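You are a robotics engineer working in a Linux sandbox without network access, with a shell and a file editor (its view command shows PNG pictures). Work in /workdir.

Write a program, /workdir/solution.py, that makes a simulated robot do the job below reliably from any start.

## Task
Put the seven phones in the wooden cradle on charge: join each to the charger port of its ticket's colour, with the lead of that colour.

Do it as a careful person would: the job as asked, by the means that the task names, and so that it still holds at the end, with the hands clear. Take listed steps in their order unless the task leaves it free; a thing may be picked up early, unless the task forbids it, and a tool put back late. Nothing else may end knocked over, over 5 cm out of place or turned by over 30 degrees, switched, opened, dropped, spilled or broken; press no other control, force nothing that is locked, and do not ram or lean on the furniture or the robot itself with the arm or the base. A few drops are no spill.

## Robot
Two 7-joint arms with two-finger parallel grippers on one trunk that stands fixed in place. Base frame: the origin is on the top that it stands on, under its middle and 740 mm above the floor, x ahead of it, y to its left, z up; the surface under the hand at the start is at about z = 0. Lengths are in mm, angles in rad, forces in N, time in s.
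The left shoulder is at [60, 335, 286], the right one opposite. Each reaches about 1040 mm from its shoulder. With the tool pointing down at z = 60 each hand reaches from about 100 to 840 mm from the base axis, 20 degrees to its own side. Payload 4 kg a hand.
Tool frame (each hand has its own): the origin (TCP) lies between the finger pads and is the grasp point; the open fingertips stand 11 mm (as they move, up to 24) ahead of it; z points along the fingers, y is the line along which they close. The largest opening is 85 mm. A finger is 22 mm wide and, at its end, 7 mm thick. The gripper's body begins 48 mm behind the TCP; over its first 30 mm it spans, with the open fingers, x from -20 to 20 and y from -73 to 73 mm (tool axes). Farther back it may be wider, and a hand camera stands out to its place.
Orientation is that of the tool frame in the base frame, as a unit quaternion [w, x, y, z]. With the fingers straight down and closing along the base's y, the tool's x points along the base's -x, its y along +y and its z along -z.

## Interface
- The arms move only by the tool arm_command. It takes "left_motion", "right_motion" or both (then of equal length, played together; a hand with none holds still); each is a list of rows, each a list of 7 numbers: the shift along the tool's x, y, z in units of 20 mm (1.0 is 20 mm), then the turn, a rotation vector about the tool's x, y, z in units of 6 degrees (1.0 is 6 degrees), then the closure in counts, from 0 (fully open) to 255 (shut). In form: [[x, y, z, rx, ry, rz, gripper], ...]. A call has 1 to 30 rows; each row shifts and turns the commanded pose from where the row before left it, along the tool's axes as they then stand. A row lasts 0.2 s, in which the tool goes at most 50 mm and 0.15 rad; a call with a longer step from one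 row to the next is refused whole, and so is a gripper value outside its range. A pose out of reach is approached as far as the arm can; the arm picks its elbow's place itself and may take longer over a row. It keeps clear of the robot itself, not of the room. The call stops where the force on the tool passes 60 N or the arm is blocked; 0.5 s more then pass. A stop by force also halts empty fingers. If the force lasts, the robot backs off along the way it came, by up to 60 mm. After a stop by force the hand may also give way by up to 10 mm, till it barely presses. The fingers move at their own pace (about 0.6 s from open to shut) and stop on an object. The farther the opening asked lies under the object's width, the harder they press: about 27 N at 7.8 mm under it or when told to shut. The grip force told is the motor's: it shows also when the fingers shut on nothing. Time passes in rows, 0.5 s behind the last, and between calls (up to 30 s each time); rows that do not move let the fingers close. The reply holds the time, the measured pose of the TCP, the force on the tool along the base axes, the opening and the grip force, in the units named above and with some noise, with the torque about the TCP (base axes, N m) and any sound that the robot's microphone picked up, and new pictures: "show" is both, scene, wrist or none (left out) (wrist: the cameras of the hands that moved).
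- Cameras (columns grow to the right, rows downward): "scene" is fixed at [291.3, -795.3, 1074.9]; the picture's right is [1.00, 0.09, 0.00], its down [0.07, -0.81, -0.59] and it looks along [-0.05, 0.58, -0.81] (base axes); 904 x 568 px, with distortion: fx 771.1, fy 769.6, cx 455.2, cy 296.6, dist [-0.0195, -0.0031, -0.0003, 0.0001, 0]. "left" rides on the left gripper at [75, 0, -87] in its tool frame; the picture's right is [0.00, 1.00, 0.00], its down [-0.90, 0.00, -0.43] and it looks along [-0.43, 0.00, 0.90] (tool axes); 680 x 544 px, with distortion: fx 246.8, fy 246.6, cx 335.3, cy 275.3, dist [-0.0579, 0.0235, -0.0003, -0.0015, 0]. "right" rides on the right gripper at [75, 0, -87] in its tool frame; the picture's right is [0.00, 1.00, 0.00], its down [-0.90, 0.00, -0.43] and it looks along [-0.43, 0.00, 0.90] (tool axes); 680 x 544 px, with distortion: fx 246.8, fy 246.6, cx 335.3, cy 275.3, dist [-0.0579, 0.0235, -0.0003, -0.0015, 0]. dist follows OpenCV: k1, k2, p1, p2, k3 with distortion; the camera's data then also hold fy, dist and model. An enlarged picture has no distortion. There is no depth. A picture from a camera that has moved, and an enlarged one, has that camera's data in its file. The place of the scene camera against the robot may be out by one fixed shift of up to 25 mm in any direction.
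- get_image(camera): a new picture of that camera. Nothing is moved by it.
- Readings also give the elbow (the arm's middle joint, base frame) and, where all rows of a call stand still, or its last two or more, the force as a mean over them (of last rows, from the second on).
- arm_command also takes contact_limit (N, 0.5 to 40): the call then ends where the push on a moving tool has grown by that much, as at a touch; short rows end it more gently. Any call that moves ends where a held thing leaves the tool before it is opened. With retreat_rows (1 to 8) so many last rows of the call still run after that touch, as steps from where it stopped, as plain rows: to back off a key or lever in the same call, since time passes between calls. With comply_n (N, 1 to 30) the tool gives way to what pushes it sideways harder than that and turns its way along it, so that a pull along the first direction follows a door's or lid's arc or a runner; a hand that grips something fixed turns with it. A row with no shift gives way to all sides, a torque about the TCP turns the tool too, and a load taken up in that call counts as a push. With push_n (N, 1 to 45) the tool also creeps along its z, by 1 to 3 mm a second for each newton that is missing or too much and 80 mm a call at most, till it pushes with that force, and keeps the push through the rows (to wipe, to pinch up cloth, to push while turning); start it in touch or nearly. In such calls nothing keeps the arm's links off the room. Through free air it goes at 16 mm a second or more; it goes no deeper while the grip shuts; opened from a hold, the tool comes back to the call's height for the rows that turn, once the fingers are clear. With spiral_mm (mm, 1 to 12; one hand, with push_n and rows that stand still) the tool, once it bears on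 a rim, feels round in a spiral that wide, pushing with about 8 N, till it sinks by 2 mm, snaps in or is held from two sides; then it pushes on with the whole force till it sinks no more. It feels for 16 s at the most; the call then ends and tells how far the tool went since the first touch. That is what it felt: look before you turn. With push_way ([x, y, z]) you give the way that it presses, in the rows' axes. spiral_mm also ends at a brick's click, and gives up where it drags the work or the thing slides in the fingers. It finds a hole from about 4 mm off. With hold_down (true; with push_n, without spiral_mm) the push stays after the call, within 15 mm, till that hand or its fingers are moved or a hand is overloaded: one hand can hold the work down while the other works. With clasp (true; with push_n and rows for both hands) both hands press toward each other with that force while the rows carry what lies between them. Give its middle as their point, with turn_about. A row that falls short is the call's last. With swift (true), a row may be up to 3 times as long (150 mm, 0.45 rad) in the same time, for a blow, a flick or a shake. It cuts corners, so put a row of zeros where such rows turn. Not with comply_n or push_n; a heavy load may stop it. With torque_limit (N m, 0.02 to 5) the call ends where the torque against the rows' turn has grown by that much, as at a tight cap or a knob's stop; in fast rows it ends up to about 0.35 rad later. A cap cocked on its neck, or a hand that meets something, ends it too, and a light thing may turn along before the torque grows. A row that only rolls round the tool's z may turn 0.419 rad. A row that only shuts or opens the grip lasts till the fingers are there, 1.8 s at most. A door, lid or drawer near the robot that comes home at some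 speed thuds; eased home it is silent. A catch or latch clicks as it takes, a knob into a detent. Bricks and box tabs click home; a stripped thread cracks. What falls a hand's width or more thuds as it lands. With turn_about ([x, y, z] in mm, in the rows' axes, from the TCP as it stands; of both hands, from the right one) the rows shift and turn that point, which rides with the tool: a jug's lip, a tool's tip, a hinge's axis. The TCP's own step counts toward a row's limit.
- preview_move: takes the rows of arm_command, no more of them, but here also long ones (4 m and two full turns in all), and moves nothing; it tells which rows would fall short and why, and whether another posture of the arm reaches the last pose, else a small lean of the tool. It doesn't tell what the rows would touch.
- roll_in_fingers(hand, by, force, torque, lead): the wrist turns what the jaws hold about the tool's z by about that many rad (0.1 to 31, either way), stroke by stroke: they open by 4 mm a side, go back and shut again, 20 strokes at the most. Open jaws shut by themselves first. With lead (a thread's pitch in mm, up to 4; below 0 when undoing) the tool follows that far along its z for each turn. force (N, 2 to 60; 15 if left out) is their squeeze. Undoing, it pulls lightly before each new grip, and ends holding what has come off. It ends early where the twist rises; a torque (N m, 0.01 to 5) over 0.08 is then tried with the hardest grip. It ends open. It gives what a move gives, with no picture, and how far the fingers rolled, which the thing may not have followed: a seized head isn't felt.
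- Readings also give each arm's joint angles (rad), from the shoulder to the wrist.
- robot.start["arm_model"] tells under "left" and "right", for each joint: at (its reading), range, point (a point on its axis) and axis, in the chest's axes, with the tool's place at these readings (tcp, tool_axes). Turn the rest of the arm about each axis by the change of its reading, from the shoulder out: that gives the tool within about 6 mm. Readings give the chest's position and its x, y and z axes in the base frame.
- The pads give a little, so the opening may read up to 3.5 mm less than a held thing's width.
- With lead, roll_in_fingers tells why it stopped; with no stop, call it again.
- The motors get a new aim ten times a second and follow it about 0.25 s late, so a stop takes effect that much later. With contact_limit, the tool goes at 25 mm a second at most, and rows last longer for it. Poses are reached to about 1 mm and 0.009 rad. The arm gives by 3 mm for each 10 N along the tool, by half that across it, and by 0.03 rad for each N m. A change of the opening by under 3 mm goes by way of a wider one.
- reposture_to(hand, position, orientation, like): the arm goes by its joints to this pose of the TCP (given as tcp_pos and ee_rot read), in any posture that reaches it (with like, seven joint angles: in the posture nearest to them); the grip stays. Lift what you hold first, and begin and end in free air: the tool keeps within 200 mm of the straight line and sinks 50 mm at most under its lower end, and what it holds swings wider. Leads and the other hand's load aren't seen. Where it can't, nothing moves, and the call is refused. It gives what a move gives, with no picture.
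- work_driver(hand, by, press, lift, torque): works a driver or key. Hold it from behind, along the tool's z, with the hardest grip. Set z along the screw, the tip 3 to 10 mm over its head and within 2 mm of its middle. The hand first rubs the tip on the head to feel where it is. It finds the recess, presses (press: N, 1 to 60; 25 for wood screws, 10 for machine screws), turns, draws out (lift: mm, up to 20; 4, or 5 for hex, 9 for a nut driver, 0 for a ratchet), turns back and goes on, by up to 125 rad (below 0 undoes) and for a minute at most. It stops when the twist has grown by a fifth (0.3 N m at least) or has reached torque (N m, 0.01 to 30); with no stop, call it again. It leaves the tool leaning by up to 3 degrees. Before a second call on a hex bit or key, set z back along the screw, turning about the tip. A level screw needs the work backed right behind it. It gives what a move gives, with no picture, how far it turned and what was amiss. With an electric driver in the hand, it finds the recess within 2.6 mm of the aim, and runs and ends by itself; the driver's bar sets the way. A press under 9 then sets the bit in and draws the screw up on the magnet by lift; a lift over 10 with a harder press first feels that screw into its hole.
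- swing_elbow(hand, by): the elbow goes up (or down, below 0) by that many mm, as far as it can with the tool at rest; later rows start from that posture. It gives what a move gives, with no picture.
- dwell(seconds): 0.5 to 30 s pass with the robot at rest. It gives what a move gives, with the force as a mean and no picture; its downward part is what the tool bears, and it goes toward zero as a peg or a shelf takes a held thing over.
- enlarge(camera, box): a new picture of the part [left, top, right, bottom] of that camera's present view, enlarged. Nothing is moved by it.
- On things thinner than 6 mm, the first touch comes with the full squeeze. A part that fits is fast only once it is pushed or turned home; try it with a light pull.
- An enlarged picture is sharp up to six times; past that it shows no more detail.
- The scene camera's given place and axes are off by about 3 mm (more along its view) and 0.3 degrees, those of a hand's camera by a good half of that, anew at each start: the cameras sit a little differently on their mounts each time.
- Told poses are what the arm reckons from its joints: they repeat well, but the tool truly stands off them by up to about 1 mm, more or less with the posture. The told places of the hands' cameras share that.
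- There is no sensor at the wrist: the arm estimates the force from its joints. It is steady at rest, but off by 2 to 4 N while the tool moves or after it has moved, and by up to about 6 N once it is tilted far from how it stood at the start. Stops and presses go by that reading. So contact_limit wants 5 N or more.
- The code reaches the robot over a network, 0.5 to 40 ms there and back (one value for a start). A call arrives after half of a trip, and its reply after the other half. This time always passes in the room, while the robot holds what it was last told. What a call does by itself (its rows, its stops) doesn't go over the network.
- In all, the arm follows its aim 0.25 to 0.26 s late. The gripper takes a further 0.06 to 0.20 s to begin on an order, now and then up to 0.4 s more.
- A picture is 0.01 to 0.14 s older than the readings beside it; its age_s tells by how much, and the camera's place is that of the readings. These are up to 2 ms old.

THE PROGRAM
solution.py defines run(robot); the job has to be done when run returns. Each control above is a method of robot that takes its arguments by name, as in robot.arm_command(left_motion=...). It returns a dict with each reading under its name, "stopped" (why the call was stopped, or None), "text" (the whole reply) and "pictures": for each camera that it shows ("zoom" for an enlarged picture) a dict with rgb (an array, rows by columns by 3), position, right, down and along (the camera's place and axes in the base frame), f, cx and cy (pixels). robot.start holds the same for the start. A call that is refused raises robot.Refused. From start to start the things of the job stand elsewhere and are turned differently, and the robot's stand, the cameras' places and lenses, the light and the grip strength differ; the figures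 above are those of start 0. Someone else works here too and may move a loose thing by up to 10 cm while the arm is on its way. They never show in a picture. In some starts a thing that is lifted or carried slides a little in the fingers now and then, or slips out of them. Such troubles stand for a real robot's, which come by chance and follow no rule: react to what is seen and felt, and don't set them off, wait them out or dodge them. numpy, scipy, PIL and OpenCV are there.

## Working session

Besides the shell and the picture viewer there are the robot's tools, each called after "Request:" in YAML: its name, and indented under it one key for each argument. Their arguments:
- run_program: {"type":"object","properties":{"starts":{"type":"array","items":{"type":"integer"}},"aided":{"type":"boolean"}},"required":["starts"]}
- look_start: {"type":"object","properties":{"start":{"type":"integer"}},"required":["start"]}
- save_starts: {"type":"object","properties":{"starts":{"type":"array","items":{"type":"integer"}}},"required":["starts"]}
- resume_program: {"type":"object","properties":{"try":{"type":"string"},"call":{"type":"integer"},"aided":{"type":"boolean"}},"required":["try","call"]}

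Start 0 reads:
clock: 0.0
left_tcp_pos: [430.0, 161.3, 271.1]
left_ee_rot: [-0.001, -0.001, 1.0, 0.0]
left_force: [0.0, 0.0, 0.0]
left_moment: [0.0, 0.0, 0.0]
left_grip_width: 85.1
left_grip_force: 0.0
left_joint angles: [0.009, 0.323, -0.559, 1.644, 0.178, 1.227, 2.536]
left_elbow: [189.9, 335.0, 686.0]
right_tcp_pos: [436.4, -144.5, 315.7]
right_ee_rot: [0.0, 0.0, 1.0, 0.0]
right_force: [0.0, 0.0, 0.0]
right_moment: [0.0, 0.0, 0.0]
right_grip_width: 85.1
right_grip_force: 0.1
right_joint angles: [-0.035, 0.344, -0.689, 1.496, 0.22, 1.381, 2.473]
right_elbow: [198.0, -341.1, 683.2]
chest position: [0.0, 0.0, 285.8]
chest axes: [[1.0, 0.0004, 0.0], [-0.0004, 1.0, 0.0], [0.0, 0.0, 1.0]]
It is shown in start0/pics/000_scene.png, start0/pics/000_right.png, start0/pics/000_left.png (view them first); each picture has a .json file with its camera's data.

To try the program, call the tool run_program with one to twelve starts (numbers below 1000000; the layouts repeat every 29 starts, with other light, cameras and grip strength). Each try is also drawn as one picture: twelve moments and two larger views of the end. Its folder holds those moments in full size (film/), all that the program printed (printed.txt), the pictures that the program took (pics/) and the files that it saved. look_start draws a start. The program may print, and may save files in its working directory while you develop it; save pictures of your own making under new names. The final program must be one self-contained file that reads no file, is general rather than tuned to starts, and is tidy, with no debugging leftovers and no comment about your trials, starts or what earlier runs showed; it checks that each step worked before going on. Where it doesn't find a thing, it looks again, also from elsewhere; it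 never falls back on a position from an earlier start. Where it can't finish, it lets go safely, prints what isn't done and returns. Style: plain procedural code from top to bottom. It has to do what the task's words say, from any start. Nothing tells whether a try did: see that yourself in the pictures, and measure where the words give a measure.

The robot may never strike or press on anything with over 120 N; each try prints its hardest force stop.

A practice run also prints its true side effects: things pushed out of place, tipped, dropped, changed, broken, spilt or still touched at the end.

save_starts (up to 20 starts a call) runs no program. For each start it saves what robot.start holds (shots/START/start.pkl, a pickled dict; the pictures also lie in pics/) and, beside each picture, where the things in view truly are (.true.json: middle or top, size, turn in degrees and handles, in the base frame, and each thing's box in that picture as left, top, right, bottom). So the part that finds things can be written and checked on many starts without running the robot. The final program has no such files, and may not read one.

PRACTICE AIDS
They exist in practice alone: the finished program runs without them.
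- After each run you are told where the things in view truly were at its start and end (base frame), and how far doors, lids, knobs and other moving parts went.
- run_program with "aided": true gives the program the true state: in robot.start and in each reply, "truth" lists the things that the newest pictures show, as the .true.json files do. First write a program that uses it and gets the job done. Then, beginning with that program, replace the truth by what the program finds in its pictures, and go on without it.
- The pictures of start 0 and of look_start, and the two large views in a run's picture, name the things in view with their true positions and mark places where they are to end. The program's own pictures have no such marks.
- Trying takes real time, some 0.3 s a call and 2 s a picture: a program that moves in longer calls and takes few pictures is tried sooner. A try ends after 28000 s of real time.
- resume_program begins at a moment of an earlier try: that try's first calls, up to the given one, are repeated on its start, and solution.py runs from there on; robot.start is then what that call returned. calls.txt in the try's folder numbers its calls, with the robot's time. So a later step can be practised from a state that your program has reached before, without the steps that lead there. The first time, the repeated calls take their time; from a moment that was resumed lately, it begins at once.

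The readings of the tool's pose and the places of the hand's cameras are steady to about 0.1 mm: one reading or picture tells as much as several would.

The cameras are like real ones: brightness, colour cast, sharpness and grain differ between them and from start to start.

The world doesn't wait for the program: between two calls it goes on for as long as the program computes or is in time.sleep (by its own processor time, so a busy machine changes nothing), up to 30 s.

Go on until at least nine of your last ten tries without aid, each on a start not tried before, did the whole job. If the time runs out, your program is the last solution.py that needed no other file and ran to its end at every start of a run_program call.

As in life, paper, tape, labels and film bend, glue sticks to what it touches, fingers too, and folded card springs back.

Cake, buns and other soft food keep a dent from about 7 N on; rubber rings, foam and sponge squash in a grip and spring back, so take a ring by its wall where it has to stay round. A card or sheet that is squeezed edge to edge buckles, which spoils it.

```bash
cd /workdir; ls -laR . | head -50; nproc; free -g; python3 -c "import cv2, numpy, scipy; print(cv2.__version__, numpy.__version__, scipy.__version__)"; pip list 2>/dev/null
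```

```text
.:
total 16
drwxr-xr-x  4 agent agent 4096 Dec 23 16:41 .
drwxr-xr-x 22 root  root  4096 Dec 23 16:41 ..
drwxr-xr-x  2 agent agent 4096 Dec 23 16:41 pics
drwxr-xr-x  3 agent agent 4096 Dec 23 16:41 start0

./pics:
total 8
drwxr-xr-x 2 agent agent 4096 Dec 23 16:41 .
drwxr-xr-x 4 agent agent 4096 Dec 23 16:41 ..

./start0:
total 12
drwxr-xr-x 3 agent agent 4096 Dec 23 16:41 .
drwxr-xr-x 4 agent agent 4096 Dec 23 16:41 ..
drwxr-xr-x 2 agent agent 4096 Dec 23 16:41 pics

./start0/pics:
total 1688
drwxr-xr-x 2 agent agent   4096 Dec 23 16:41 .
drwxr-xr-x 3 agent agent   4096 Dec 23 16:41 ..
-rw-r--r-- 1 agent agent    272 Jan  1  1970 000_left.json
-rw-r--r-- 1 agent agent 495591 Jan  1  1970 000_left.png
-rw-r--r-- 1 agent agent    270 Jan  1  1970 000_right.json
-rw-r--r-- 1 agent agent 461588 Jan  1  1970 000_right.png
-rw-r--r-- 1 agent agent    276 Jan  1  1970 000_scene.json
-rw-r--r-- 1 agent agent 748631 Jan  1  1970 000_scene.png
2
               total        used        free      shared  buff/cache   available
Mem:               3           0           3           0           0           3
Swap:              0           0           0
4.12.0 2.3.5 1.16.1
```

View /workdir/start0/pics/000_scene.png

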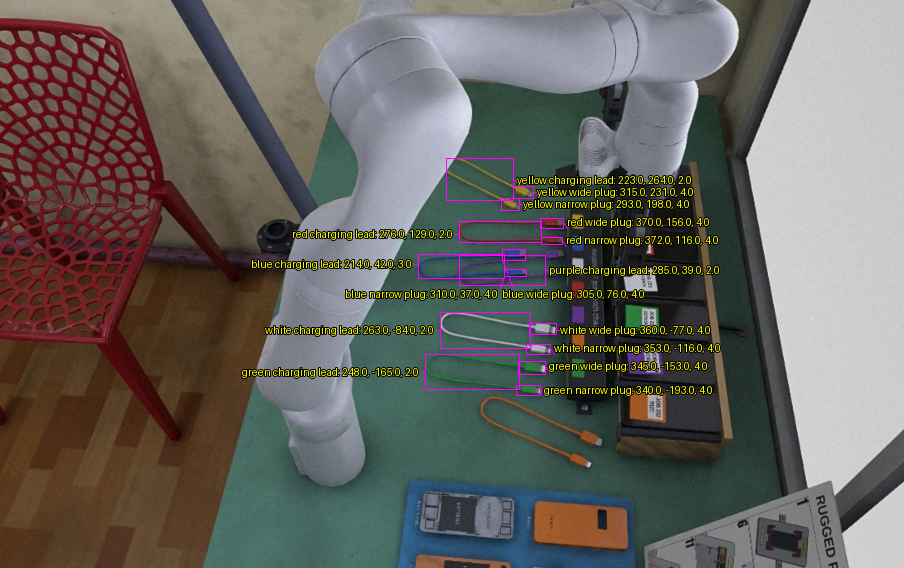

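View /workdir/start0/pics/000_right.png

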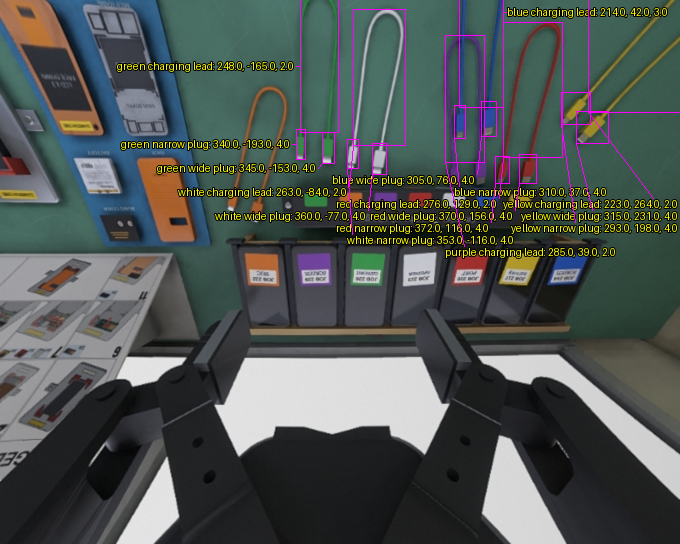

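View /workdir/start0/pics/000_left.png

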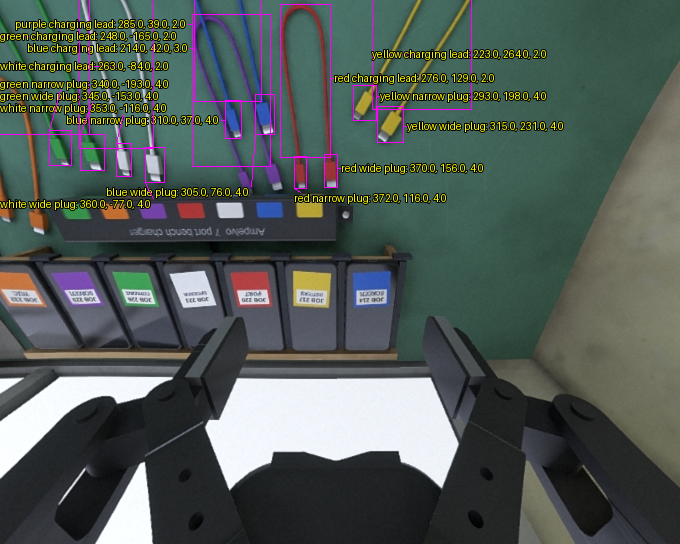

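Request:
save_starts:
  starts: [0,1,2,3,4,5,6,7,8,9,10,11,12,13,14,15,16,17,18,19]

```text
shots/0: start.pkl, pics/000_scene.true.json, pics/000_right.true.json, pics/000_left.true.json
shots/1: start.pkl, pics/000_scene.true.json, pics/000_right.true.json, pics/000_left.true.json
shots/2: start.pkl, pics/000_scene.true.json, pics/000_right.true.json, pics/000_left.true.json
shots/3: start.pkl, pics/000_scene.true.json, pics/000_right.true.json, pics/000_left.true.json
shots/4: start.pkl, pics/000_scene.true.json, pics/000_right.true.json, pics/000_left.true.json
shots/5: start.pkl, pics/000_scene.true.json, pics/000_right.true.json, pics/000_left.true.json
shots/6: start.pkl, pics/000_scene.true.json, pics/000_right.true.json, pics/000_left.true.json
shots/7: start.pkl, pics/000_scene.true.json, pics/000_right.true.json, pics/000_left.true.json
shots/8: start.pkl, pics/000_scene.true.json, pics/000_right.true.json, pics/000_left.true.json
shots/9: start.pkl, pics/000_scene.true.json, pics/000_right.true.json, pics/000_left.true.json
shots/10: start.pkl, pics/000_scene.true.json, pics/000_right.true.json, pics/000_left.true.json
shots/11: start.pkl, pics/000_scene.true.json, pics/000_right.true.json, pics/000_left.true.json
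shots/12: start.pkl, pics/000_scene.true.json, pics/000_right.true.json, pics/000_left.true.json
shots/13: start.pkl, pics/000_scene.true.json, pics/000_right.true.json, pics/000_left.true.json
shots/14: start.pkl, pics/000_scene.true.json, pics/000_right.true.json, pics/000_left.true.json
shots/15: start.pkl, pics/000_scene.true.json, pics/000_right.true.json, pics/000_left.true.json
shots/16: start.pkl, pics/000_scene.true.json, pics/000_right.true.json, pics/000_left.true.json
shots/17: start.pkl, pics/000_scene.true.json, pics/000_right.true.json, pics/000_left.true.json
shots/18: start.pkl, pics/000_scene.true.json, pics/000_right.true.json, pics/000_left.true.json
shots/19: start.pkl, pics/000_scene.true.json, pics/000_right.true.json, pics/000_left.true.json
```

```bash
cd /workdir; cat start0/pics/*.json; ls shots shots/0 shots/0/pics; 
```

```text
{"position": [355.6, 161.4, 358.4], "right": [-0.0015, 1.0, 0.0011], "down": [0.9036, 0.0009, 0.4282], "along": [0.4282, 0.0016, -0.9036], "f": 246.8, "cx": 335.3, "cy": 275.3, "fy": 246.6, "dist": [-0.0579, 0.0235, -0.0003, -0.0015, 0], "model": "radial", "age_s": 0.026}{"position": [360.5, -145.6, 403.6], "right": [-0.0004, 1.0, 0.0021], "down": [0.9029, -0.0005, 0.43], "along": [0.43, 0.0022, -0.9029], "f": 246.8, "cx": 335.3, "cy": 275.3, "fy": 246.6, "dist": [-0.0579, 0.0235, -0.0003, -0.0015, 0], "model": "radial", "age_s": 0.055}{"position": [291.3, -795.3, 1074.9], "right": [0.9961, 0.0879, 0.0], "down": [0.0712, -0.8071, -0.5861], "along": [-0.0515, 0.5839, -0.8102], "f": 771.1, "cx": 455.2, "cy": 296.6, "fy": 769.6, "dist": [-0.0195, -0.0031, -0.0003, 0.0001, 0], "model": "radial", "age_s": 0.034}shots:
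0
1
10
11
12
13
14
15
16
17
18
19
2
3
4
5
6
7
8
9

shots/0:
pics
start.pkl

shots/0/pics:
000_left.json
000_left.png
000_left.true.json
000_right.json
000_right.png
000_right.true.json
000_scene.json
000_scene.png
000_scene.true.json
```

```bash
cd /workdir; cat shots/0/pics/000_left.true.json; echo; cat shots/0/pics/000_scene.true.json | head -c 1500; python3 -c "
import pickle
s=pickle.load(open('shots/0/start.pkl','rb'))
for k,v in s.items():
    if k=='pictures':
        for c,p in v.items(): print(c,{a:(b.shape if hasattr(b,'shape') and a=='rgb' else b) for a,b in p.items()})
    else: print(k,v)
"
```

```text
{"time_s": 0.0, "things": [{"name": "blue charging lead", "centre": [214.0, 42.0, 3.0], "corners": [[148.0, 47.0, 2.0], [153.0, 16.0, 3.0], [292.0, 34.0, 5.0], [286.0, 73.0, 4.0]], "top_z": 5.0, "box": [194, -4, 261, 101]}, {"name": "blue wide plug", "centre": [305.0, 76.0, 4.0], "size": [16.0, 8.0, 41.0], "yaw": -81.0, "tilt": 90, "foot_top_z": [0.0, 9.0], "box": [255, 94, 274, 134]}, {"name": "blue narrow plug", "centre": [310.0, 37.0, 4.0], "size": [12.0, 7.0, 38.0], "yaw": -81.0, "tilt": 88, "foot_top_z": [0.0, 8.0], "box": [225, 100, 241, 138]}, {"name": "yellow charging lead", "centre": [223.0, 264.0, 2.0], "corners": [[160.0, 285.0, 2.0], [277.0, 207.0, 4.0], [298.0, 241.0, 4.0], [176.0, 311.0, 2.0]], "top_z": 4.0, "box": [372, -2, 471, 109]}, {"name": "yellow wide plug", "centre": [315.0, 231.0, 4.0], "size": [16.0, 8.0, 41.0], "yaw": -122.0, "tilt": 90, "foot_top_z": [0.0, 9.0], "box": [377, 106, 403, 142]}, {"name": "yellow narrow plug", "centre": [293.0, 198.0, 4.0], "size": [12.0, 7.0, 38.0], "yaw": -122.0, "tilt": 90, "foot_top_z": [0.0, 7.0], "box": [353, 85, 376, 120]}, {"name": "red charging lead", "centre": [276.0, 129.0, 2.0], "corners": [[211.0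, 140.0, 2.0], [213.0, 109.0, 2.0], [354.0, 115.0, 4.0], [351.0, 155.0, 4.0]], "top_z": 4.0, "box": [280, 4, 330, 157]}, {"name": "red wide plug", "centre": [370.0, 156.0, 4.0], "size": [16.0, 8.0, 41.0], "yaw": -86.0, "tilt": 90, "foot_top_z": [0.0, 9.0], "box": [324, 154, 337, 187]}, {"name": "red narrow plug", "centre": [372.0, 116.0, 4.0], "size": [12.0, 7.0, 38.0], "yaw": -86.0, "tilt": 90, "foot_top_z": [0.0, 7.0], "box": [294, 156, 306, 188]}, {"name": "white charging lead", "centre": [263.0, -84.0, 2.0], "corners": [[197.0, -91.0, 2.0], [335.0, -114.0, 4.0], [341.0, -74.0, 4.0], [201.0, -60.0, 2.0]], "top_z": 4.0, "box": [79, -12, 153, 148]}, {"name": "white wide plug", "centre": [360.0, -77.0, 4.0], "size": [16.0, 8.0, 41.0], "yaw": -98.0, "tilt": 90, "foot_top_z": [0.0, 9.0], "box": [145, 147, 164, 182]}, {"name": "white narrow plug", "centre": [353.0, -116.0, 4.0], "size": [12.0, 7.0, 38.0], "yaw": -98.0, "tilt": 90, "foot_top_z": [0.0, 7.0], "box": [116, 143, 131, 176]}, {"name": "green charging lead", "centre": [248.0, -165.0, 2.0], "corners": [[183.0, -175.0, 2.0], [322.0, -191.0, 4.0], [326.0, -151.0, 4.0], [185.0, -144.0, 2.0]], "top_z": 4.0, "box": [-31, -31, 89, 134]}, {"name": "green wide plug", "centre": [345.0, -153.0, 4.0], "size": [16.0, 8.0, 41.0], "yaw": -95.0, "tilt": 90, "foot_top_z": [0.0, 9.0], "box": [80, 134, 104, 170]}, {"name": "green narrow plug", "centre": [340.0, -193.0, 4.0], "size": [12.0, 7.0, 38.0], "yaw": -95.0, "tilt": 90, "foot_top_z": [0.0, 7.0], "box": [49, 130, 71, 165]}, {"name": "purple charging lead", "centre": [285.0, 39.0, 2.0], "corners": [[219.0, 39.0, 2.0], [225.0, 9.0, 2.0], [363.0, 37.0, 4.0], [354.0, 76.0, 4.0]], "top_z": 4.0, "box": [192, 14, 270, 166]}]}
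{"time_s": 0.0, "things": [{"name": "blue charging lead", "centre": [214.0, 42.0, 3.0], "corners": [[148.0, 47.0, 2.0], [153.0, 16.0, 3.0], [292.0, 34.0, 5.0], [286.0, 73.0, 4.0]], "top_z": 5.0, "box": [418, 254, 504, 278]}, {"name": "blue wide plug", "centre": [305.0, 76.0, 4.0], "size": [16.0, 8.0, 41.0], "yaw": -81.0, "tilt": 90, "foot_top_z": [0.0, 9.0], "box": [502, 249, 525, 260]}, {"name": "blue narrow plug", "centre": [310.0, 37.0, 4.0], "size": [12.0, 7.0, 38.0], "yaw": -81.0, "tilt": 88, "foot_top_z": [0.0, 8.0], "box": [504, 269, 526, 276]}, {"name": "yellow charging lead", "centre": [223.0, 264.0, 2.0], "corners": [[160.0, 285.0, 2.0], [277.0, 207.0, 4.0], [298.0, 241.0, 4.0], [176.0, 311.0, 2.0]], "top_z": 4.0, "box": [446, 158, 513, 200]}, {"name": "yellow wide plug", "centre": [315.0, 231.0, 4.0], "size": [16.0, 8.0, 41.0], "yaw": -122.0, "tilt": 90, "foot_top_z": [0.0, 9.0], "box": [513, 186, 533, 198]}, {"name": "yellow narrow plug", "centre": [293.0, 198.0, 4.0], "size": [12.0, 7.0, 38.0], "yaw": -122.0, "tilt": 90, "foot_top_z": [0.0, 7.0], "box": [501, 198, 519, 210]}, {"name": "red charging lead", "centre": [276.0, 129.0, 2.0], "corners": [[211.0, 140.0, 2.0], [213.0, 109.0, 2.0], [354.0, 115.0, 4.0], [351.0, 155.0, 4.0]], "top_z": 4.0, "box": [459, 221, 541, 242]}, {"name": "red wide plug", "centre": [370.0, 156.0, 4.0], "size": [16.0, 8.0, 41.0], "yaw": -86.0, "tilt": 90, "foot_top_z": [0.0, 9.0], "box": [540, 218, 563, 228]}, {"name": "red narrow plug"stopped None
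text clock: 0.0
left_tcp_pos: [430.0, 161.3, 271.1]
left_ee_rot: [-0.001, -0.001, 1.0, 0.0]
left_force: [0.0, 0.0, 0.0]
left_moment: [0.0, 0.0, 0.0]
left_grip_width: 85.1
left_grip_force: 0.0
left_joint angles: [0.009, 0.323, -0.559, 1.644, 0.178, 1.227, 2.536]
left_elbow: [189.9, 335.0, 686.0]
right_tcp_pos: [436.4, -144.5, 315.7]
right_ee_rot: [0.0, 0.0, 1.0, 0.0]
right_force: [0.0, 0.0, 0.0]
right_moment: [0.0, 0.0, 0.0]
right_grip_width: 85.1
right_grip_force: 0.1
right_joint angles: [-0.035, 0.344, -0.689, 1.496, 0.22, 1.381, 2.473]
right_elbow: [198.0, -341.1, 683.2]
chest position: [0.0, 0.0, 285.8]
chest axes: [[1.0, 0.0004, 0.0], [-0.0004, 1.0, 0.0], [0.0, 0.0, 1.0]]
clock 0.0
left_tcp_pos [430.0, 161.3, 271.1]
left_ee_rot [-0.001, -0.001, 1.0, 0.0]
left_force [0.0, 0.0, 0.0]
left_moment [0.0, 0.0, 0.0]
left_grip_width 85.1
left_grip_force 0.0
left_joint angles [0.009, 0.323, -0.559, 1.644, 0.178, 1.227, 2.536]
left_elbow [189.9, 335.0, 686.0]
right_tcp_pos [436.4, -144.5, 315.7]
right_ee_rot [0.0, 0.0, 1.0, 0.0]
right_force [0.0, 0.0, 0.0]
right_moment [0.0, 0.0, 0.0]
right_grip_width 85.1
right_grip_force 0.1
right_joint angles [-0.035, 0.344, -0.689, 1.496, 0.22, 1.381, 2.473]
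right_elbow [198.0, -341.1, 683.2]
chest position [0.0, 0.0, 285.8]
chest axes [[1.0, 0.0004, 0.0], [-0.0004, 1.0, 0.0], [0.0, 0.0, 1.0]]
scene {'position': array([ 291.3, -795.3, 1074.9]), 'right': array([0.9961, 0.0879, 0.    ]), 'down': array([ 0.0712, -0.8071, -0.5861]), 'along': array([-0.0515,  0.5839, -0.8102]), 'f': 771.1, 'cx': 455.2, 'cy': 296.6, 'fy': 769.6, 'dist': array([-0.0195, -0.0031, -0.0003,  0.0001,  0.    ]), 'model': 'radial', 'age_s': 0.034, 'rgb': (568, 904, 3)}
right {'position': array([ 360.5, -145.6,  403.6]), 'right': array([-4.0e-04,  1.0e+00,  2.1e-03]), 'down': array([ 9.029e-01, -5.000e-04,  4.300e-01]), 'along': array([ 0.43  ,  0.0022, -0.9029]), 'f': 246.8, 'cx': 335.3, 'cy': 275.3, 'fy': 246.6, 'dist': array([-0.0579,  0.0235, -0.0003, -0.0015,  0.    ]), 'model': 'radial', 'age_s': 0.055, 'rgb': (544, 680, 3)}
left {'position': array([355.6, 161.4, 358.4]), 'right': array([-0.0015,  1.    ,  0.0011]), 'down': array([9.036e-01, 9.000e-04, 4.282e-01]), 'along': array([ 0.4282,  0.0016, -0.9036]), 'f': 246.8, 'cx': 335.3, 'cy': 275.3, 'fy': 246.6, 'dist': array([-0.0579,  0.0235, -0.0003, -0.0015,  0.    ]), 'model': 'radial', 'age_s': 0.026, 'rgb': (544, 680, 3)}
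arm_model {'left': {'at': [0.0082, 0.32358, -0.55851, 1.64375, 0.17872, 1.22679, 2.53666], 'range': [[-3.05433, 3.05433], [-2.19911, 2.19911], [-3.05433, 3.05433], [0.03491, 2.53073], [-3.05433, 3.05433], [-2.04204, 2.04204], [-3.05433, 3.05433]], 'point': [[60.0, 330.0, -128.3], [60.0, 335.4, 0.0], [127.0, 341.2, 199.5], [190.6, 335.3, 400.0], [348.8, 218.4, 330.7], [430.7, 161.6, 294.8], [430.4, 161.4, 127.4]], 'axis': [[0.0, 0.0, -1.0], [0.0082, 1.0, 0.0], [0.3179, -0.0026, 0.9481], [0.5093, 0.8439, -0.1684], [0.7744, -0.5348, -0.3381], [0.5679, 0.8231, -0.0012], [-0.0013, -0.0005, -1.0]], 'slides': [False, False, False, False, False, False, False], 'tcp': [430.2, 161.3, -14.7], 'tool_axes': [[-1.0, -0.001, 0.0013], [-0.001, 1.0, -0.0005], [-0.0013, -0.0005, -1.0]]}, 'right': {'at': [-0.03421, 0.34435, -0.68975, 1.4954, 0.22026, 1.38003, 2.47331], 'range': [[-3.05433, 3.05433], [-2.19911, 2.19911], [-3.05433, 3.05433], [0.03491, 2.53073], [-3.05433, 3.05433], [-2.04204, 2.04204], [-3.05433, 3.05433]], 'point': [[60.0, -330.0, -128.3], [59.8, -335.4, 0.0], [130.6, -344.2, 198.1], [197.9, -341.6, 397.5], [354.9, -209.7, 359.5], [436.4, -145.1, 339.5], [436.4, -144.8, 172.1]], 'axis': [[0.0, 0.0, 1.0], [0.0342, 0.9994, 0.0], [-0.3373, 0.0116, -0.9413], [-0.5722, 0.7915, 0.2148], [-0.7708, -0.6085, 0.1887], [-0.6196, 0.7849, 0.0002], [-0.0005, -0.0007, 1.0]], 'slides': [False, False, False, False, False, False, False], 'tcp': [436.5, -144.7, 30.0], 'tool_axes': [[-1.0, 0.0, -0.0005], [0.0, 1.0, 0.0007], [0.0005, 0.0007, -1.0]]}}
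```

Request:
save_starts:
  starts: [20,21,22,23,24,25,26,27,28]

```text
shots/20: start.pkl, pics/000_scene.true.json, pics/000_right.true.json, pics/000_left.true.json
shots/21: start.pkl, pics/000_scene.true.json, pics/000_right.true.json, pics/000_left.true.json
shots/22: start.pkl, pics/000_scene.true.json, pics/000_right.true.json, pics/000_left.true.json
shots/23: start.pkl, pics/000_scene.true.json, pics/000_right.true.json, pics/000_left.true.json
shots/24: start.pkl, pics/000_scene.true.json, pics/000_right.true.json, pics/000_left.true.json
shots/25: start.pkl, pics/000_scene.true.json, pics/000_right.true.json, pics/000_left.true.json
shots/26: start.pkl, pics/000_scene.true.json, pics/000_right.true.json, pics/000_left.true.json
shots/27: start.pkl, pics/000_scene.true.json, pics/000_right.true.json, pics/000_left.true.json
shots/28: start.pkl, pics/000_scene.true.json, pics/000_right.true.json, pics/000_left.true.json
```

```bash
cd /workdir; mkdir -p w; python3 -c "
import pickle,json,cv2,numpy as np
ims=[]
for i in range(29):
    s=pickle.load(open(f'shots/{i}/start.pkl','rb'))
    im=s['pictures']['scene']['rgb'][:,:,::-1].copy()
    cv2.putText(im,str(i),(10,40),0,1.5,(0,255,255),3)
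    ims.append(cv2.resize(im,(603,379),interpolation=cv2.INTER_AREA))
    names=set()
    for c in ['scene','left','right']:
        for t in json.load(open(f'shots/{i}/pics/000_{c}.true.json'))['things']: names.add(t['name'])
    print(i,s['left_tcp_pos'],s['right_tcp_pos'],s['chest position'],s['pictures']['scene']['position'],s['pictures']['left']['f'],len(names),[n for n in names if 'plug' not in n and 'lead' not in n])
ims.append(ims[0]*0)
for k in range(0,30,9):
    sub=ims[k:k+9]
    while len(sub)<9: sub.append(ims[0]*0)
    cv2.imwrite(f'w/sheet{k}.jpg',np.vstack([np.hstack(sub[j:j+3]) for j in range(0,9,3)]))
"
```

```text
0 [430.0, 161.3, 271.1] [436.4, -144.5, 315.7] [0.0, 0.0, 285.8] [ 291.3 -795.3 1074.9] 246.8 16 []
1 [479.3, 318.0, 261.6] [371.7, -58.4, 305.0] [0.0, 0.2, 285.9] [ 309.9 -610.5  655.1] 246.8 16 []
2 [473.9, 410.9, 261.1] [369.3, -71.7, 349.9] [0.1, 0.1, 285.7] [ 608.1 -343.6  805.8] 246.8 16 []
3 [485.6, 319.0, 313.8] [432.7, -155.4, 321.7] [0.1, -0.1, 285.8] [-72.2 423.7 835. ] 246.8 16 []
4 [409.0, 210.7, 313.8] [413.3, -202.2, 288.2] [0.1, -0.1, 285.8] [ 111.6 -989.5  728.2] 246.8 16 []
5 [536.8, 84.7, 270.8] [378.1, -261.2, 350.3] [-0.0, -0.0, 285.8] [273.  107.7 995. ] 246.8 16 []
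6 [479.3, 331.9, 261.9] [451.7, -86.2, 254.5] [-0.2, 0.0, 285.7] [ 460.8 -808.5  985.2] 246.8 16 []
7 [441.7, 127.0, 304.8] [483.3, -248.6, 280.7] [0.1, -0.1, 285.8] [-198.1 -333.6  757.2] 246.8 16 []
8 [438.3, 139.8, 293.3] [428.4, -166.7, 357.2] [-0.2, 0.0, 285.8] [ 536.5 -597.3  624.2] 246.8 16 []
9 [441.9, 127.4, 321.3] [459.2, -291.5, 321.0] [-0.1, 0.1, 286.0] [-126.  -477.8  782.7] 246.8 16 []
10 [386.0, 250.2, 352.5] [442.5, -123.8, 291.7] [-0.2, -0.1, 285.8] [-137.8  366.6  847.4] 246.8 16 []
11 [414.9, 199.3, 333.4] [453.0, -81.7, 323.6] [0.0, 0.0, 285.7] [-132.1  305.1  824.3] 246.8 16 []
12 [464.4, 282.9, 331.5] [434.1, -151.8, 358.6] [-0.0, -0.0, 285.8] [ 220.9 -656.3  622. ] 246.8 16 []
13 [410.2, 425.9, 278.6] [376.3, -8.6, 313.1] [-0.1, 0.1, 285.8] [ 319.9 -391.2  823.2] 246.8 16 []
14 [478.9, 479.6, 333.9] [374.8, -29.0, 299.9] [-0.0, -0.0, 285.8] [ 437.3 -799.7  873.7] 246.8 16 []
15 [422.5, 179.8, 298.0] [482.4, -251.9, 267.5] [0.1, -0.0, 285.7] [-103.1 -479.2  719.5] 246.8 16 []
16 [412.7, 424.9, 316.9] [376.5, -2.2, 350.6] [0.1, 0.1, 285.8] [ 476.3 -522.9  684.2] 246.8 16 []
17 [436.3, 146.3, 308.3] [478.8, -256.5, 327.9] [-0.1, 0.1, 285.5] [  45.2 -820.2  390.3] 246.8 16 []
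18 [406.5, 215.3, 352.7] [446.6, -108.3, 283.1] [0.0, 0.1, 285.9] [ 151.2 -732.3  484.8] 246.8 16 []
19 [440.8, 130.8, 311.9] [436.6, -143.5, 270.5] [0.0, 0.0, 285.8] [  82.1 -813.5  360.4] 246.8 16 []
20 [452.6, 82.2, 357.9] [435.8, -324.3, 251.8] [0.1, -0.2, 285.8] [ 164.3 -695.3  687.1] 246.8 16 []
21 [494.9, 404.9, 293.8] [375.5, -27.3, 265.0] [-0.1, -0.3, 285.8] [ 191.7 -719.3  312.5] 246.8 16 []
22 [458.0, 41.6, 361.2] [454.2, -298.6, 332.0] [0.1, -0.0, 285.7] [289.6  17.2 984.7] 246.8 16 []
23 [417.2, 194.0, 283.5] [443.3, -120.7, 269.0] [-0.1, 0.0, 285.7] [193.5 489.5 811.9] 246.8 16 []
24 [444.9, 311.8, 335.5] [434.1, -151.3, 315.7] [-0.1, -0.1, 285.7] [ 151.3 -700.2  450.5] 246.8 16 []
25 [455.3, 297.0, 323.0] [369.6, -70.5, 331.8] [0.3, 0.3, 285.8] [ 134.3 -711.   503.3] 246.8 16 []
26 [480.8, 252.4, 289.0] [435.1, -150.2, 252.2] [-0.0, -0.0, 286.0] [ 148.  -637.4  633.8] 246.8 16 []
27 [468.4, 275.6, 273.2] [369.3, -71.7, 355.7] [0.1, 0.0, 285.7] [ 554.5 -583.8  596. ] 246.8 16 []
28 [492.3, 232.2, 280.7] [444.4, -119.1, 299.2] [-0.1, 0.1, 285.8] [  54.7 -719.4  376.6] 246.8 16 []
```

View /workdir/w/sheet0.jpg

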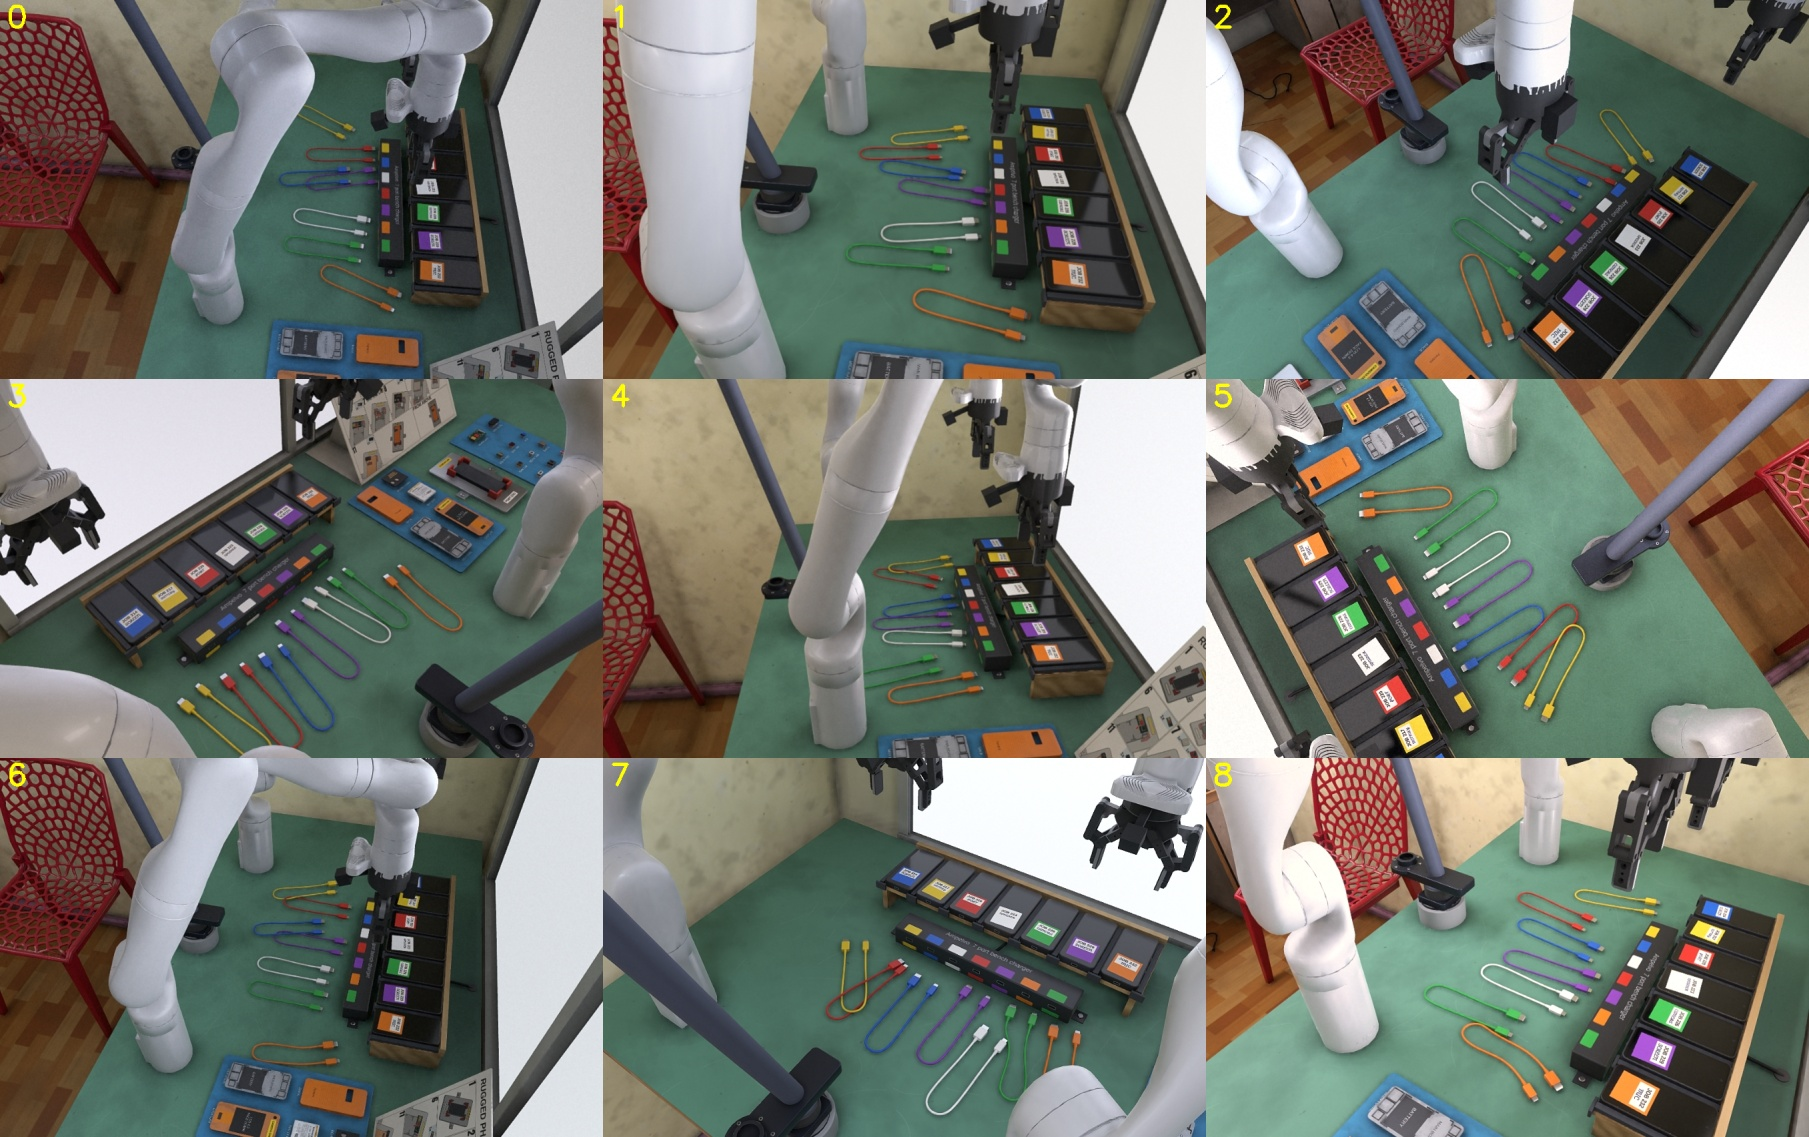

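View /workdir/w/sheet9.jpg

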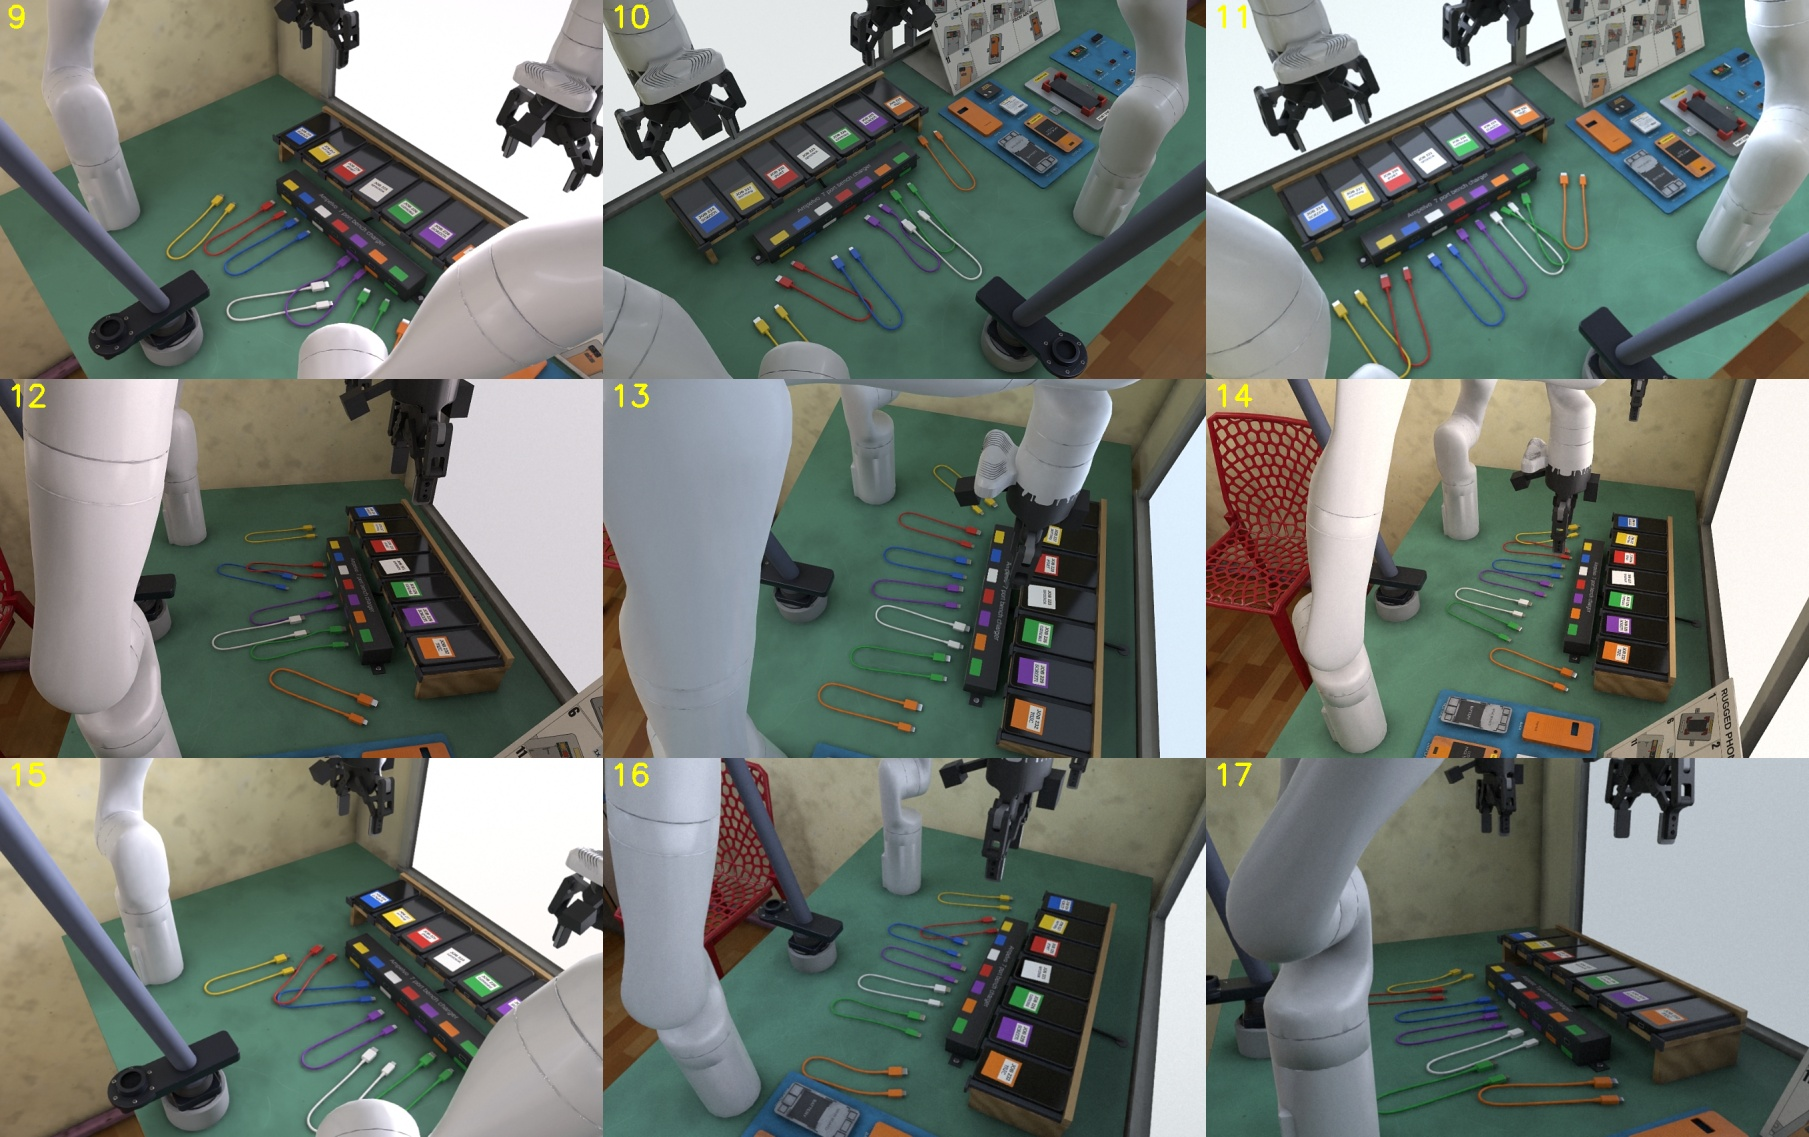

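View /workdir/w/sheet18.jpg

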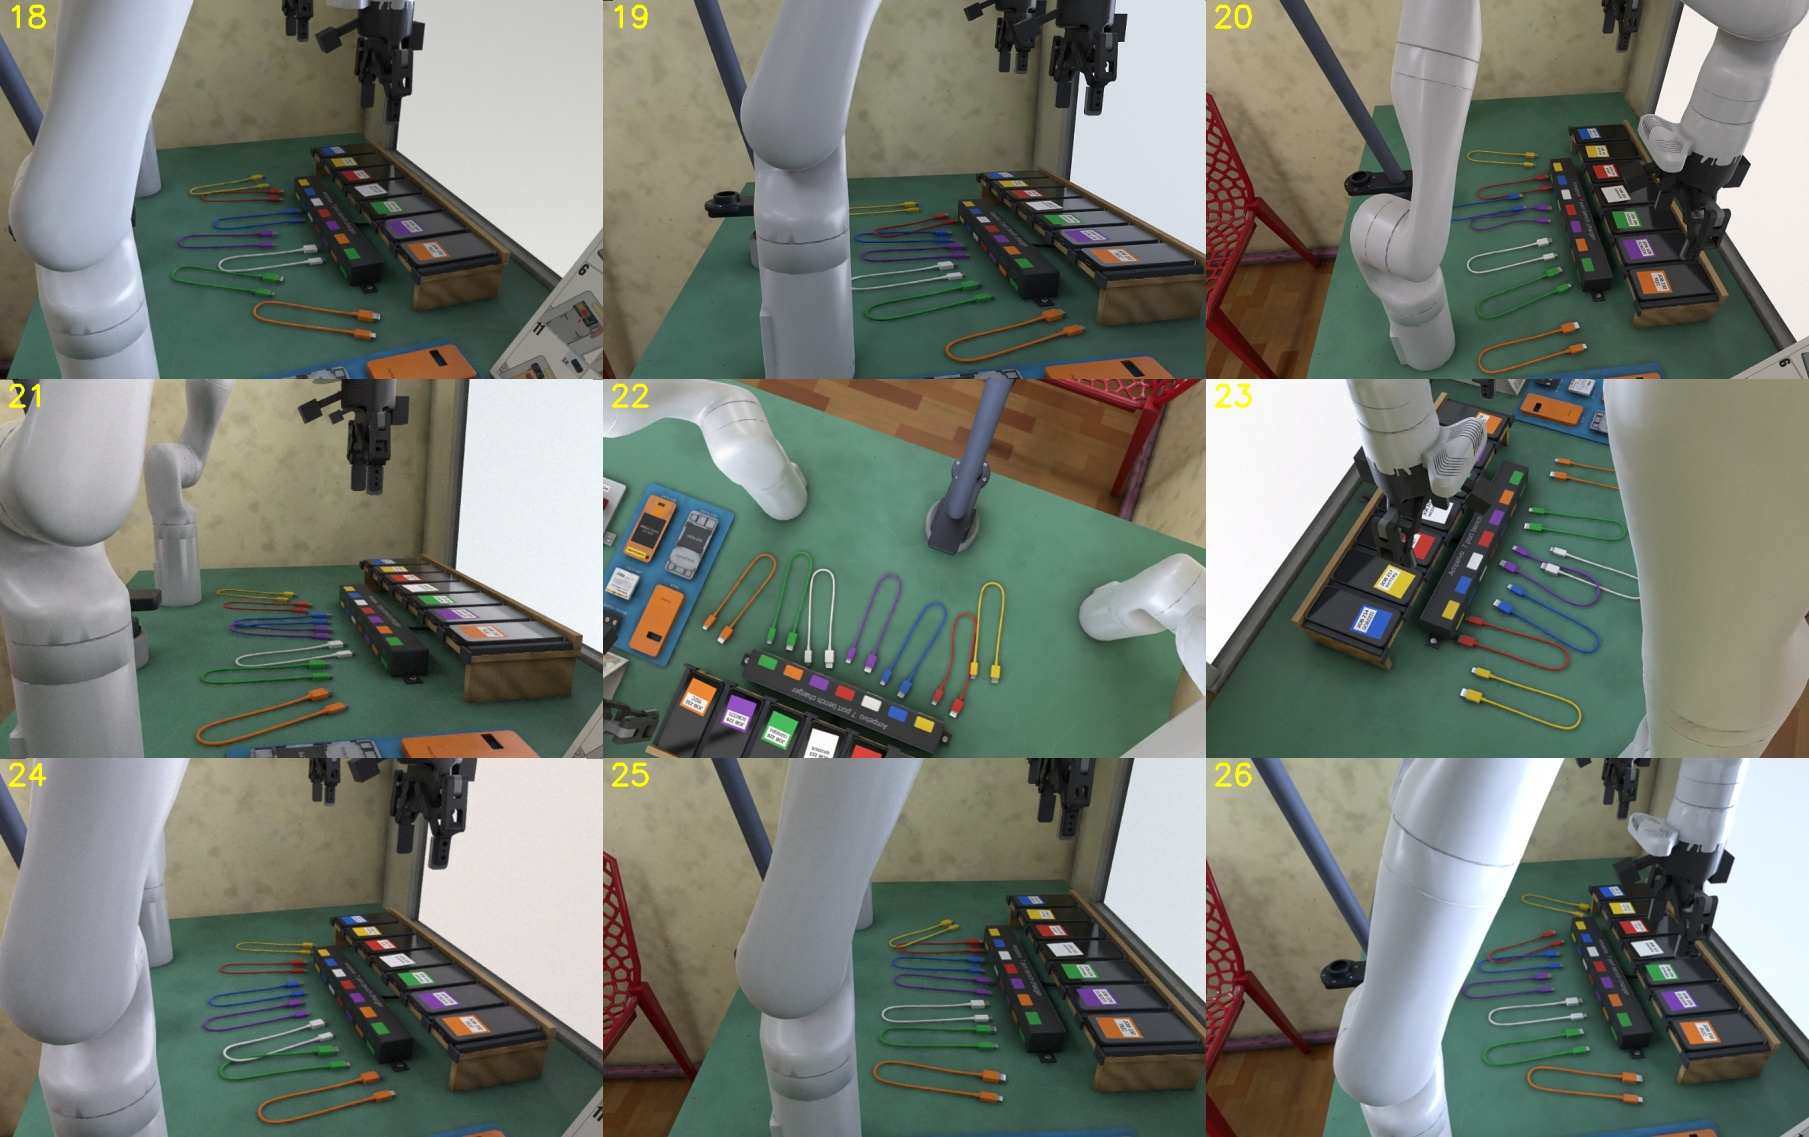

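```bash
cd /workdir; cat > w/base.py <<'EOF'
import numpy as np, cv2, pickle, json, time
from scipy.spatial.transform import Rotation as Rot

def quat_R(q):
    return Rot.from_quat([q[1], q[2], q[3], q[0]]).as_matrix()
def R_quat(R):
    x, y, z, w = Rot.from_matrix(R).as_quat()
    return [w, x, y, z]
DOWN = np.diag([-1.0, 1.0, -1.0])
def tool_R(yaw=0.0, pitch=0.0, roll=0.0):
    # pitch>0: fingers lean forward (+x)
    return Rot.from_euler('ZYX', [yaw, -pitch, roll], degrees=True).as_matrix() @ DOWN

class Ctx: pass
S = Ctx()
def init(robot):
    S.robot = robot; S.last = robot.start; S.n = 0
    S.cmd = {h: (np.array(robot.start[h+'_tcp_pos'], float), quat_R(robot.start[h+'_ee_rot'])) for h in ('left','right')}
    S.grip = {h: 0 if robot.start[h+'_grip_width']>80 else 255 for h in ('left','right')}
def pose(h):
    return np.array(S.last[h+'_tcp_pos'], float), quat_R(S.last[h+'_ee_rot'])
def rows_to(p0, R0, p1, R1, g, step=40.0, ang=0.13):
    rv = Rot.from_matrix(R0.T @ R1).as_rotvec()
    n = int(max(1, np.ceil(np.linalg.norm(p1-p0)/step), np.ceil(np.linalg.norm(rv)/ang)))
    rows = []; R = R0
    for i in range(n):
        d = R.T @ (p1-p0)/n
        rows.append([*(d/20), *(np.degrees(rv/n)/6), g])
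        R = R @ Rot.from_rotvec(rv/n).as_matrix()
    return [[float(v) for v in r] for r in rows]
def move(h, p, R=None, g=None, step=40.0, still=0, **kw):
    p0, R0 = pose(h)
    if R is None: R = R0
    if g is not None: S.grip[h] = g
    rows = rows_to(p0, R0, np.array(p, float), R, S.grip[h], step) + [[0,0,0,0,0,0,S.grip[h]]]*still
    for i in range(0, len(rows), 30):
        S.last = S.robot.arm_command(**{h+'_motion': rows[i:i+30]}, **kw)
        if S.last['stopped']: print('STOP', S.last['stopped']); break
    return S.last
def keep(name, pic):
    pickle.dump({'pic': pic, 'state': {k: v for k, v in S.last.items() if k not in ('pictures','arm_model')}}, open(name+'.pkl', 'wb'))
def snap(cam, name):
    r = S.robot.get_image(camera=cam); keep(name, r['pictures'][cam]); return r['pictures'][cam]
def zoom(cam, box, name):
    r = S.robot.enlarge(camera=cam, box=[int(b) for b in box]); keep(name, r['pictures']['zoom']); return r['pictures']['zoom']
def project(pic, P):
    d = np.atleast_2d(P) - pic['position']
    x = d @ pic['right'] / (d @ pic['along']); y = d @ pic['down'] / (d @ pic['along'])
    if pic.get('dist') is not None:
        k1,k2,p1,p2,k3 = pic['dist']; r2 = x*x+y*y; s = 1+k1*r2+k2*r2*r2+k3*r2**3
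        x, y = x*s+2*p1*x*y+p2*(r2+2*x*x), y*s+p1*(r2+2*y*y)+2*p2*x*y
    return np.stack([pic['cx']+pic['f']*x, pic['cy']+pic.get('fy',pic['f'])*y], -1)
def zoom_at(cam, pic, P, w, name):
    u, v = project(pic, P)[0]
    h = w*0.8
    l = np.clip(u-w/2, 0, 680-w); t = np.clip(v-h/2, 0, 544-h)
    return zoom(cam, [l, t, l+w, t+h], name)
EOF
cat w/base.py > solution.py; cat >> solution.py <<'EOF'

def run(robot):
    init(robot)
    r = move('left', [400, 330, 280], tool_R())
    print(r['text'])
    r = move('right', [330, 0, 170], tool_R())
    print(r['text'])
    p = snap('right', 'a0')
    z = zoom_at('right', p, [330, 55, 4], 170, 'a1')
    print({k:v for k,v in z.items() if k!='rgb'}, z['rgb'].shape)
    z = zoom_at('right', p, [350, -100, 4], 170, 'a2')
    r = move('right', [350, 0, 70], tool_R(0, 20))
    print(r['text'])
    p = snap('right', 'b0')
    z = zoom_at('right', p, [400, 0, 20], 170, 'b1')
    z = zoom_at('right', p, [480, 0, 70], 170, 'b2')
    r = move('right', [340, 0, 60], tool_R(0, 50))
    print(r['text'])
    p = snap('right', 'c0')
    z = zoom_at('right', p, [400, 0, 20], 170, 'c1')
    z = zoom_at('right', p, [480, 0, 70], 170, 'c2')
    snap('scene', 's')
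EOF
```

```text
(no output)
```

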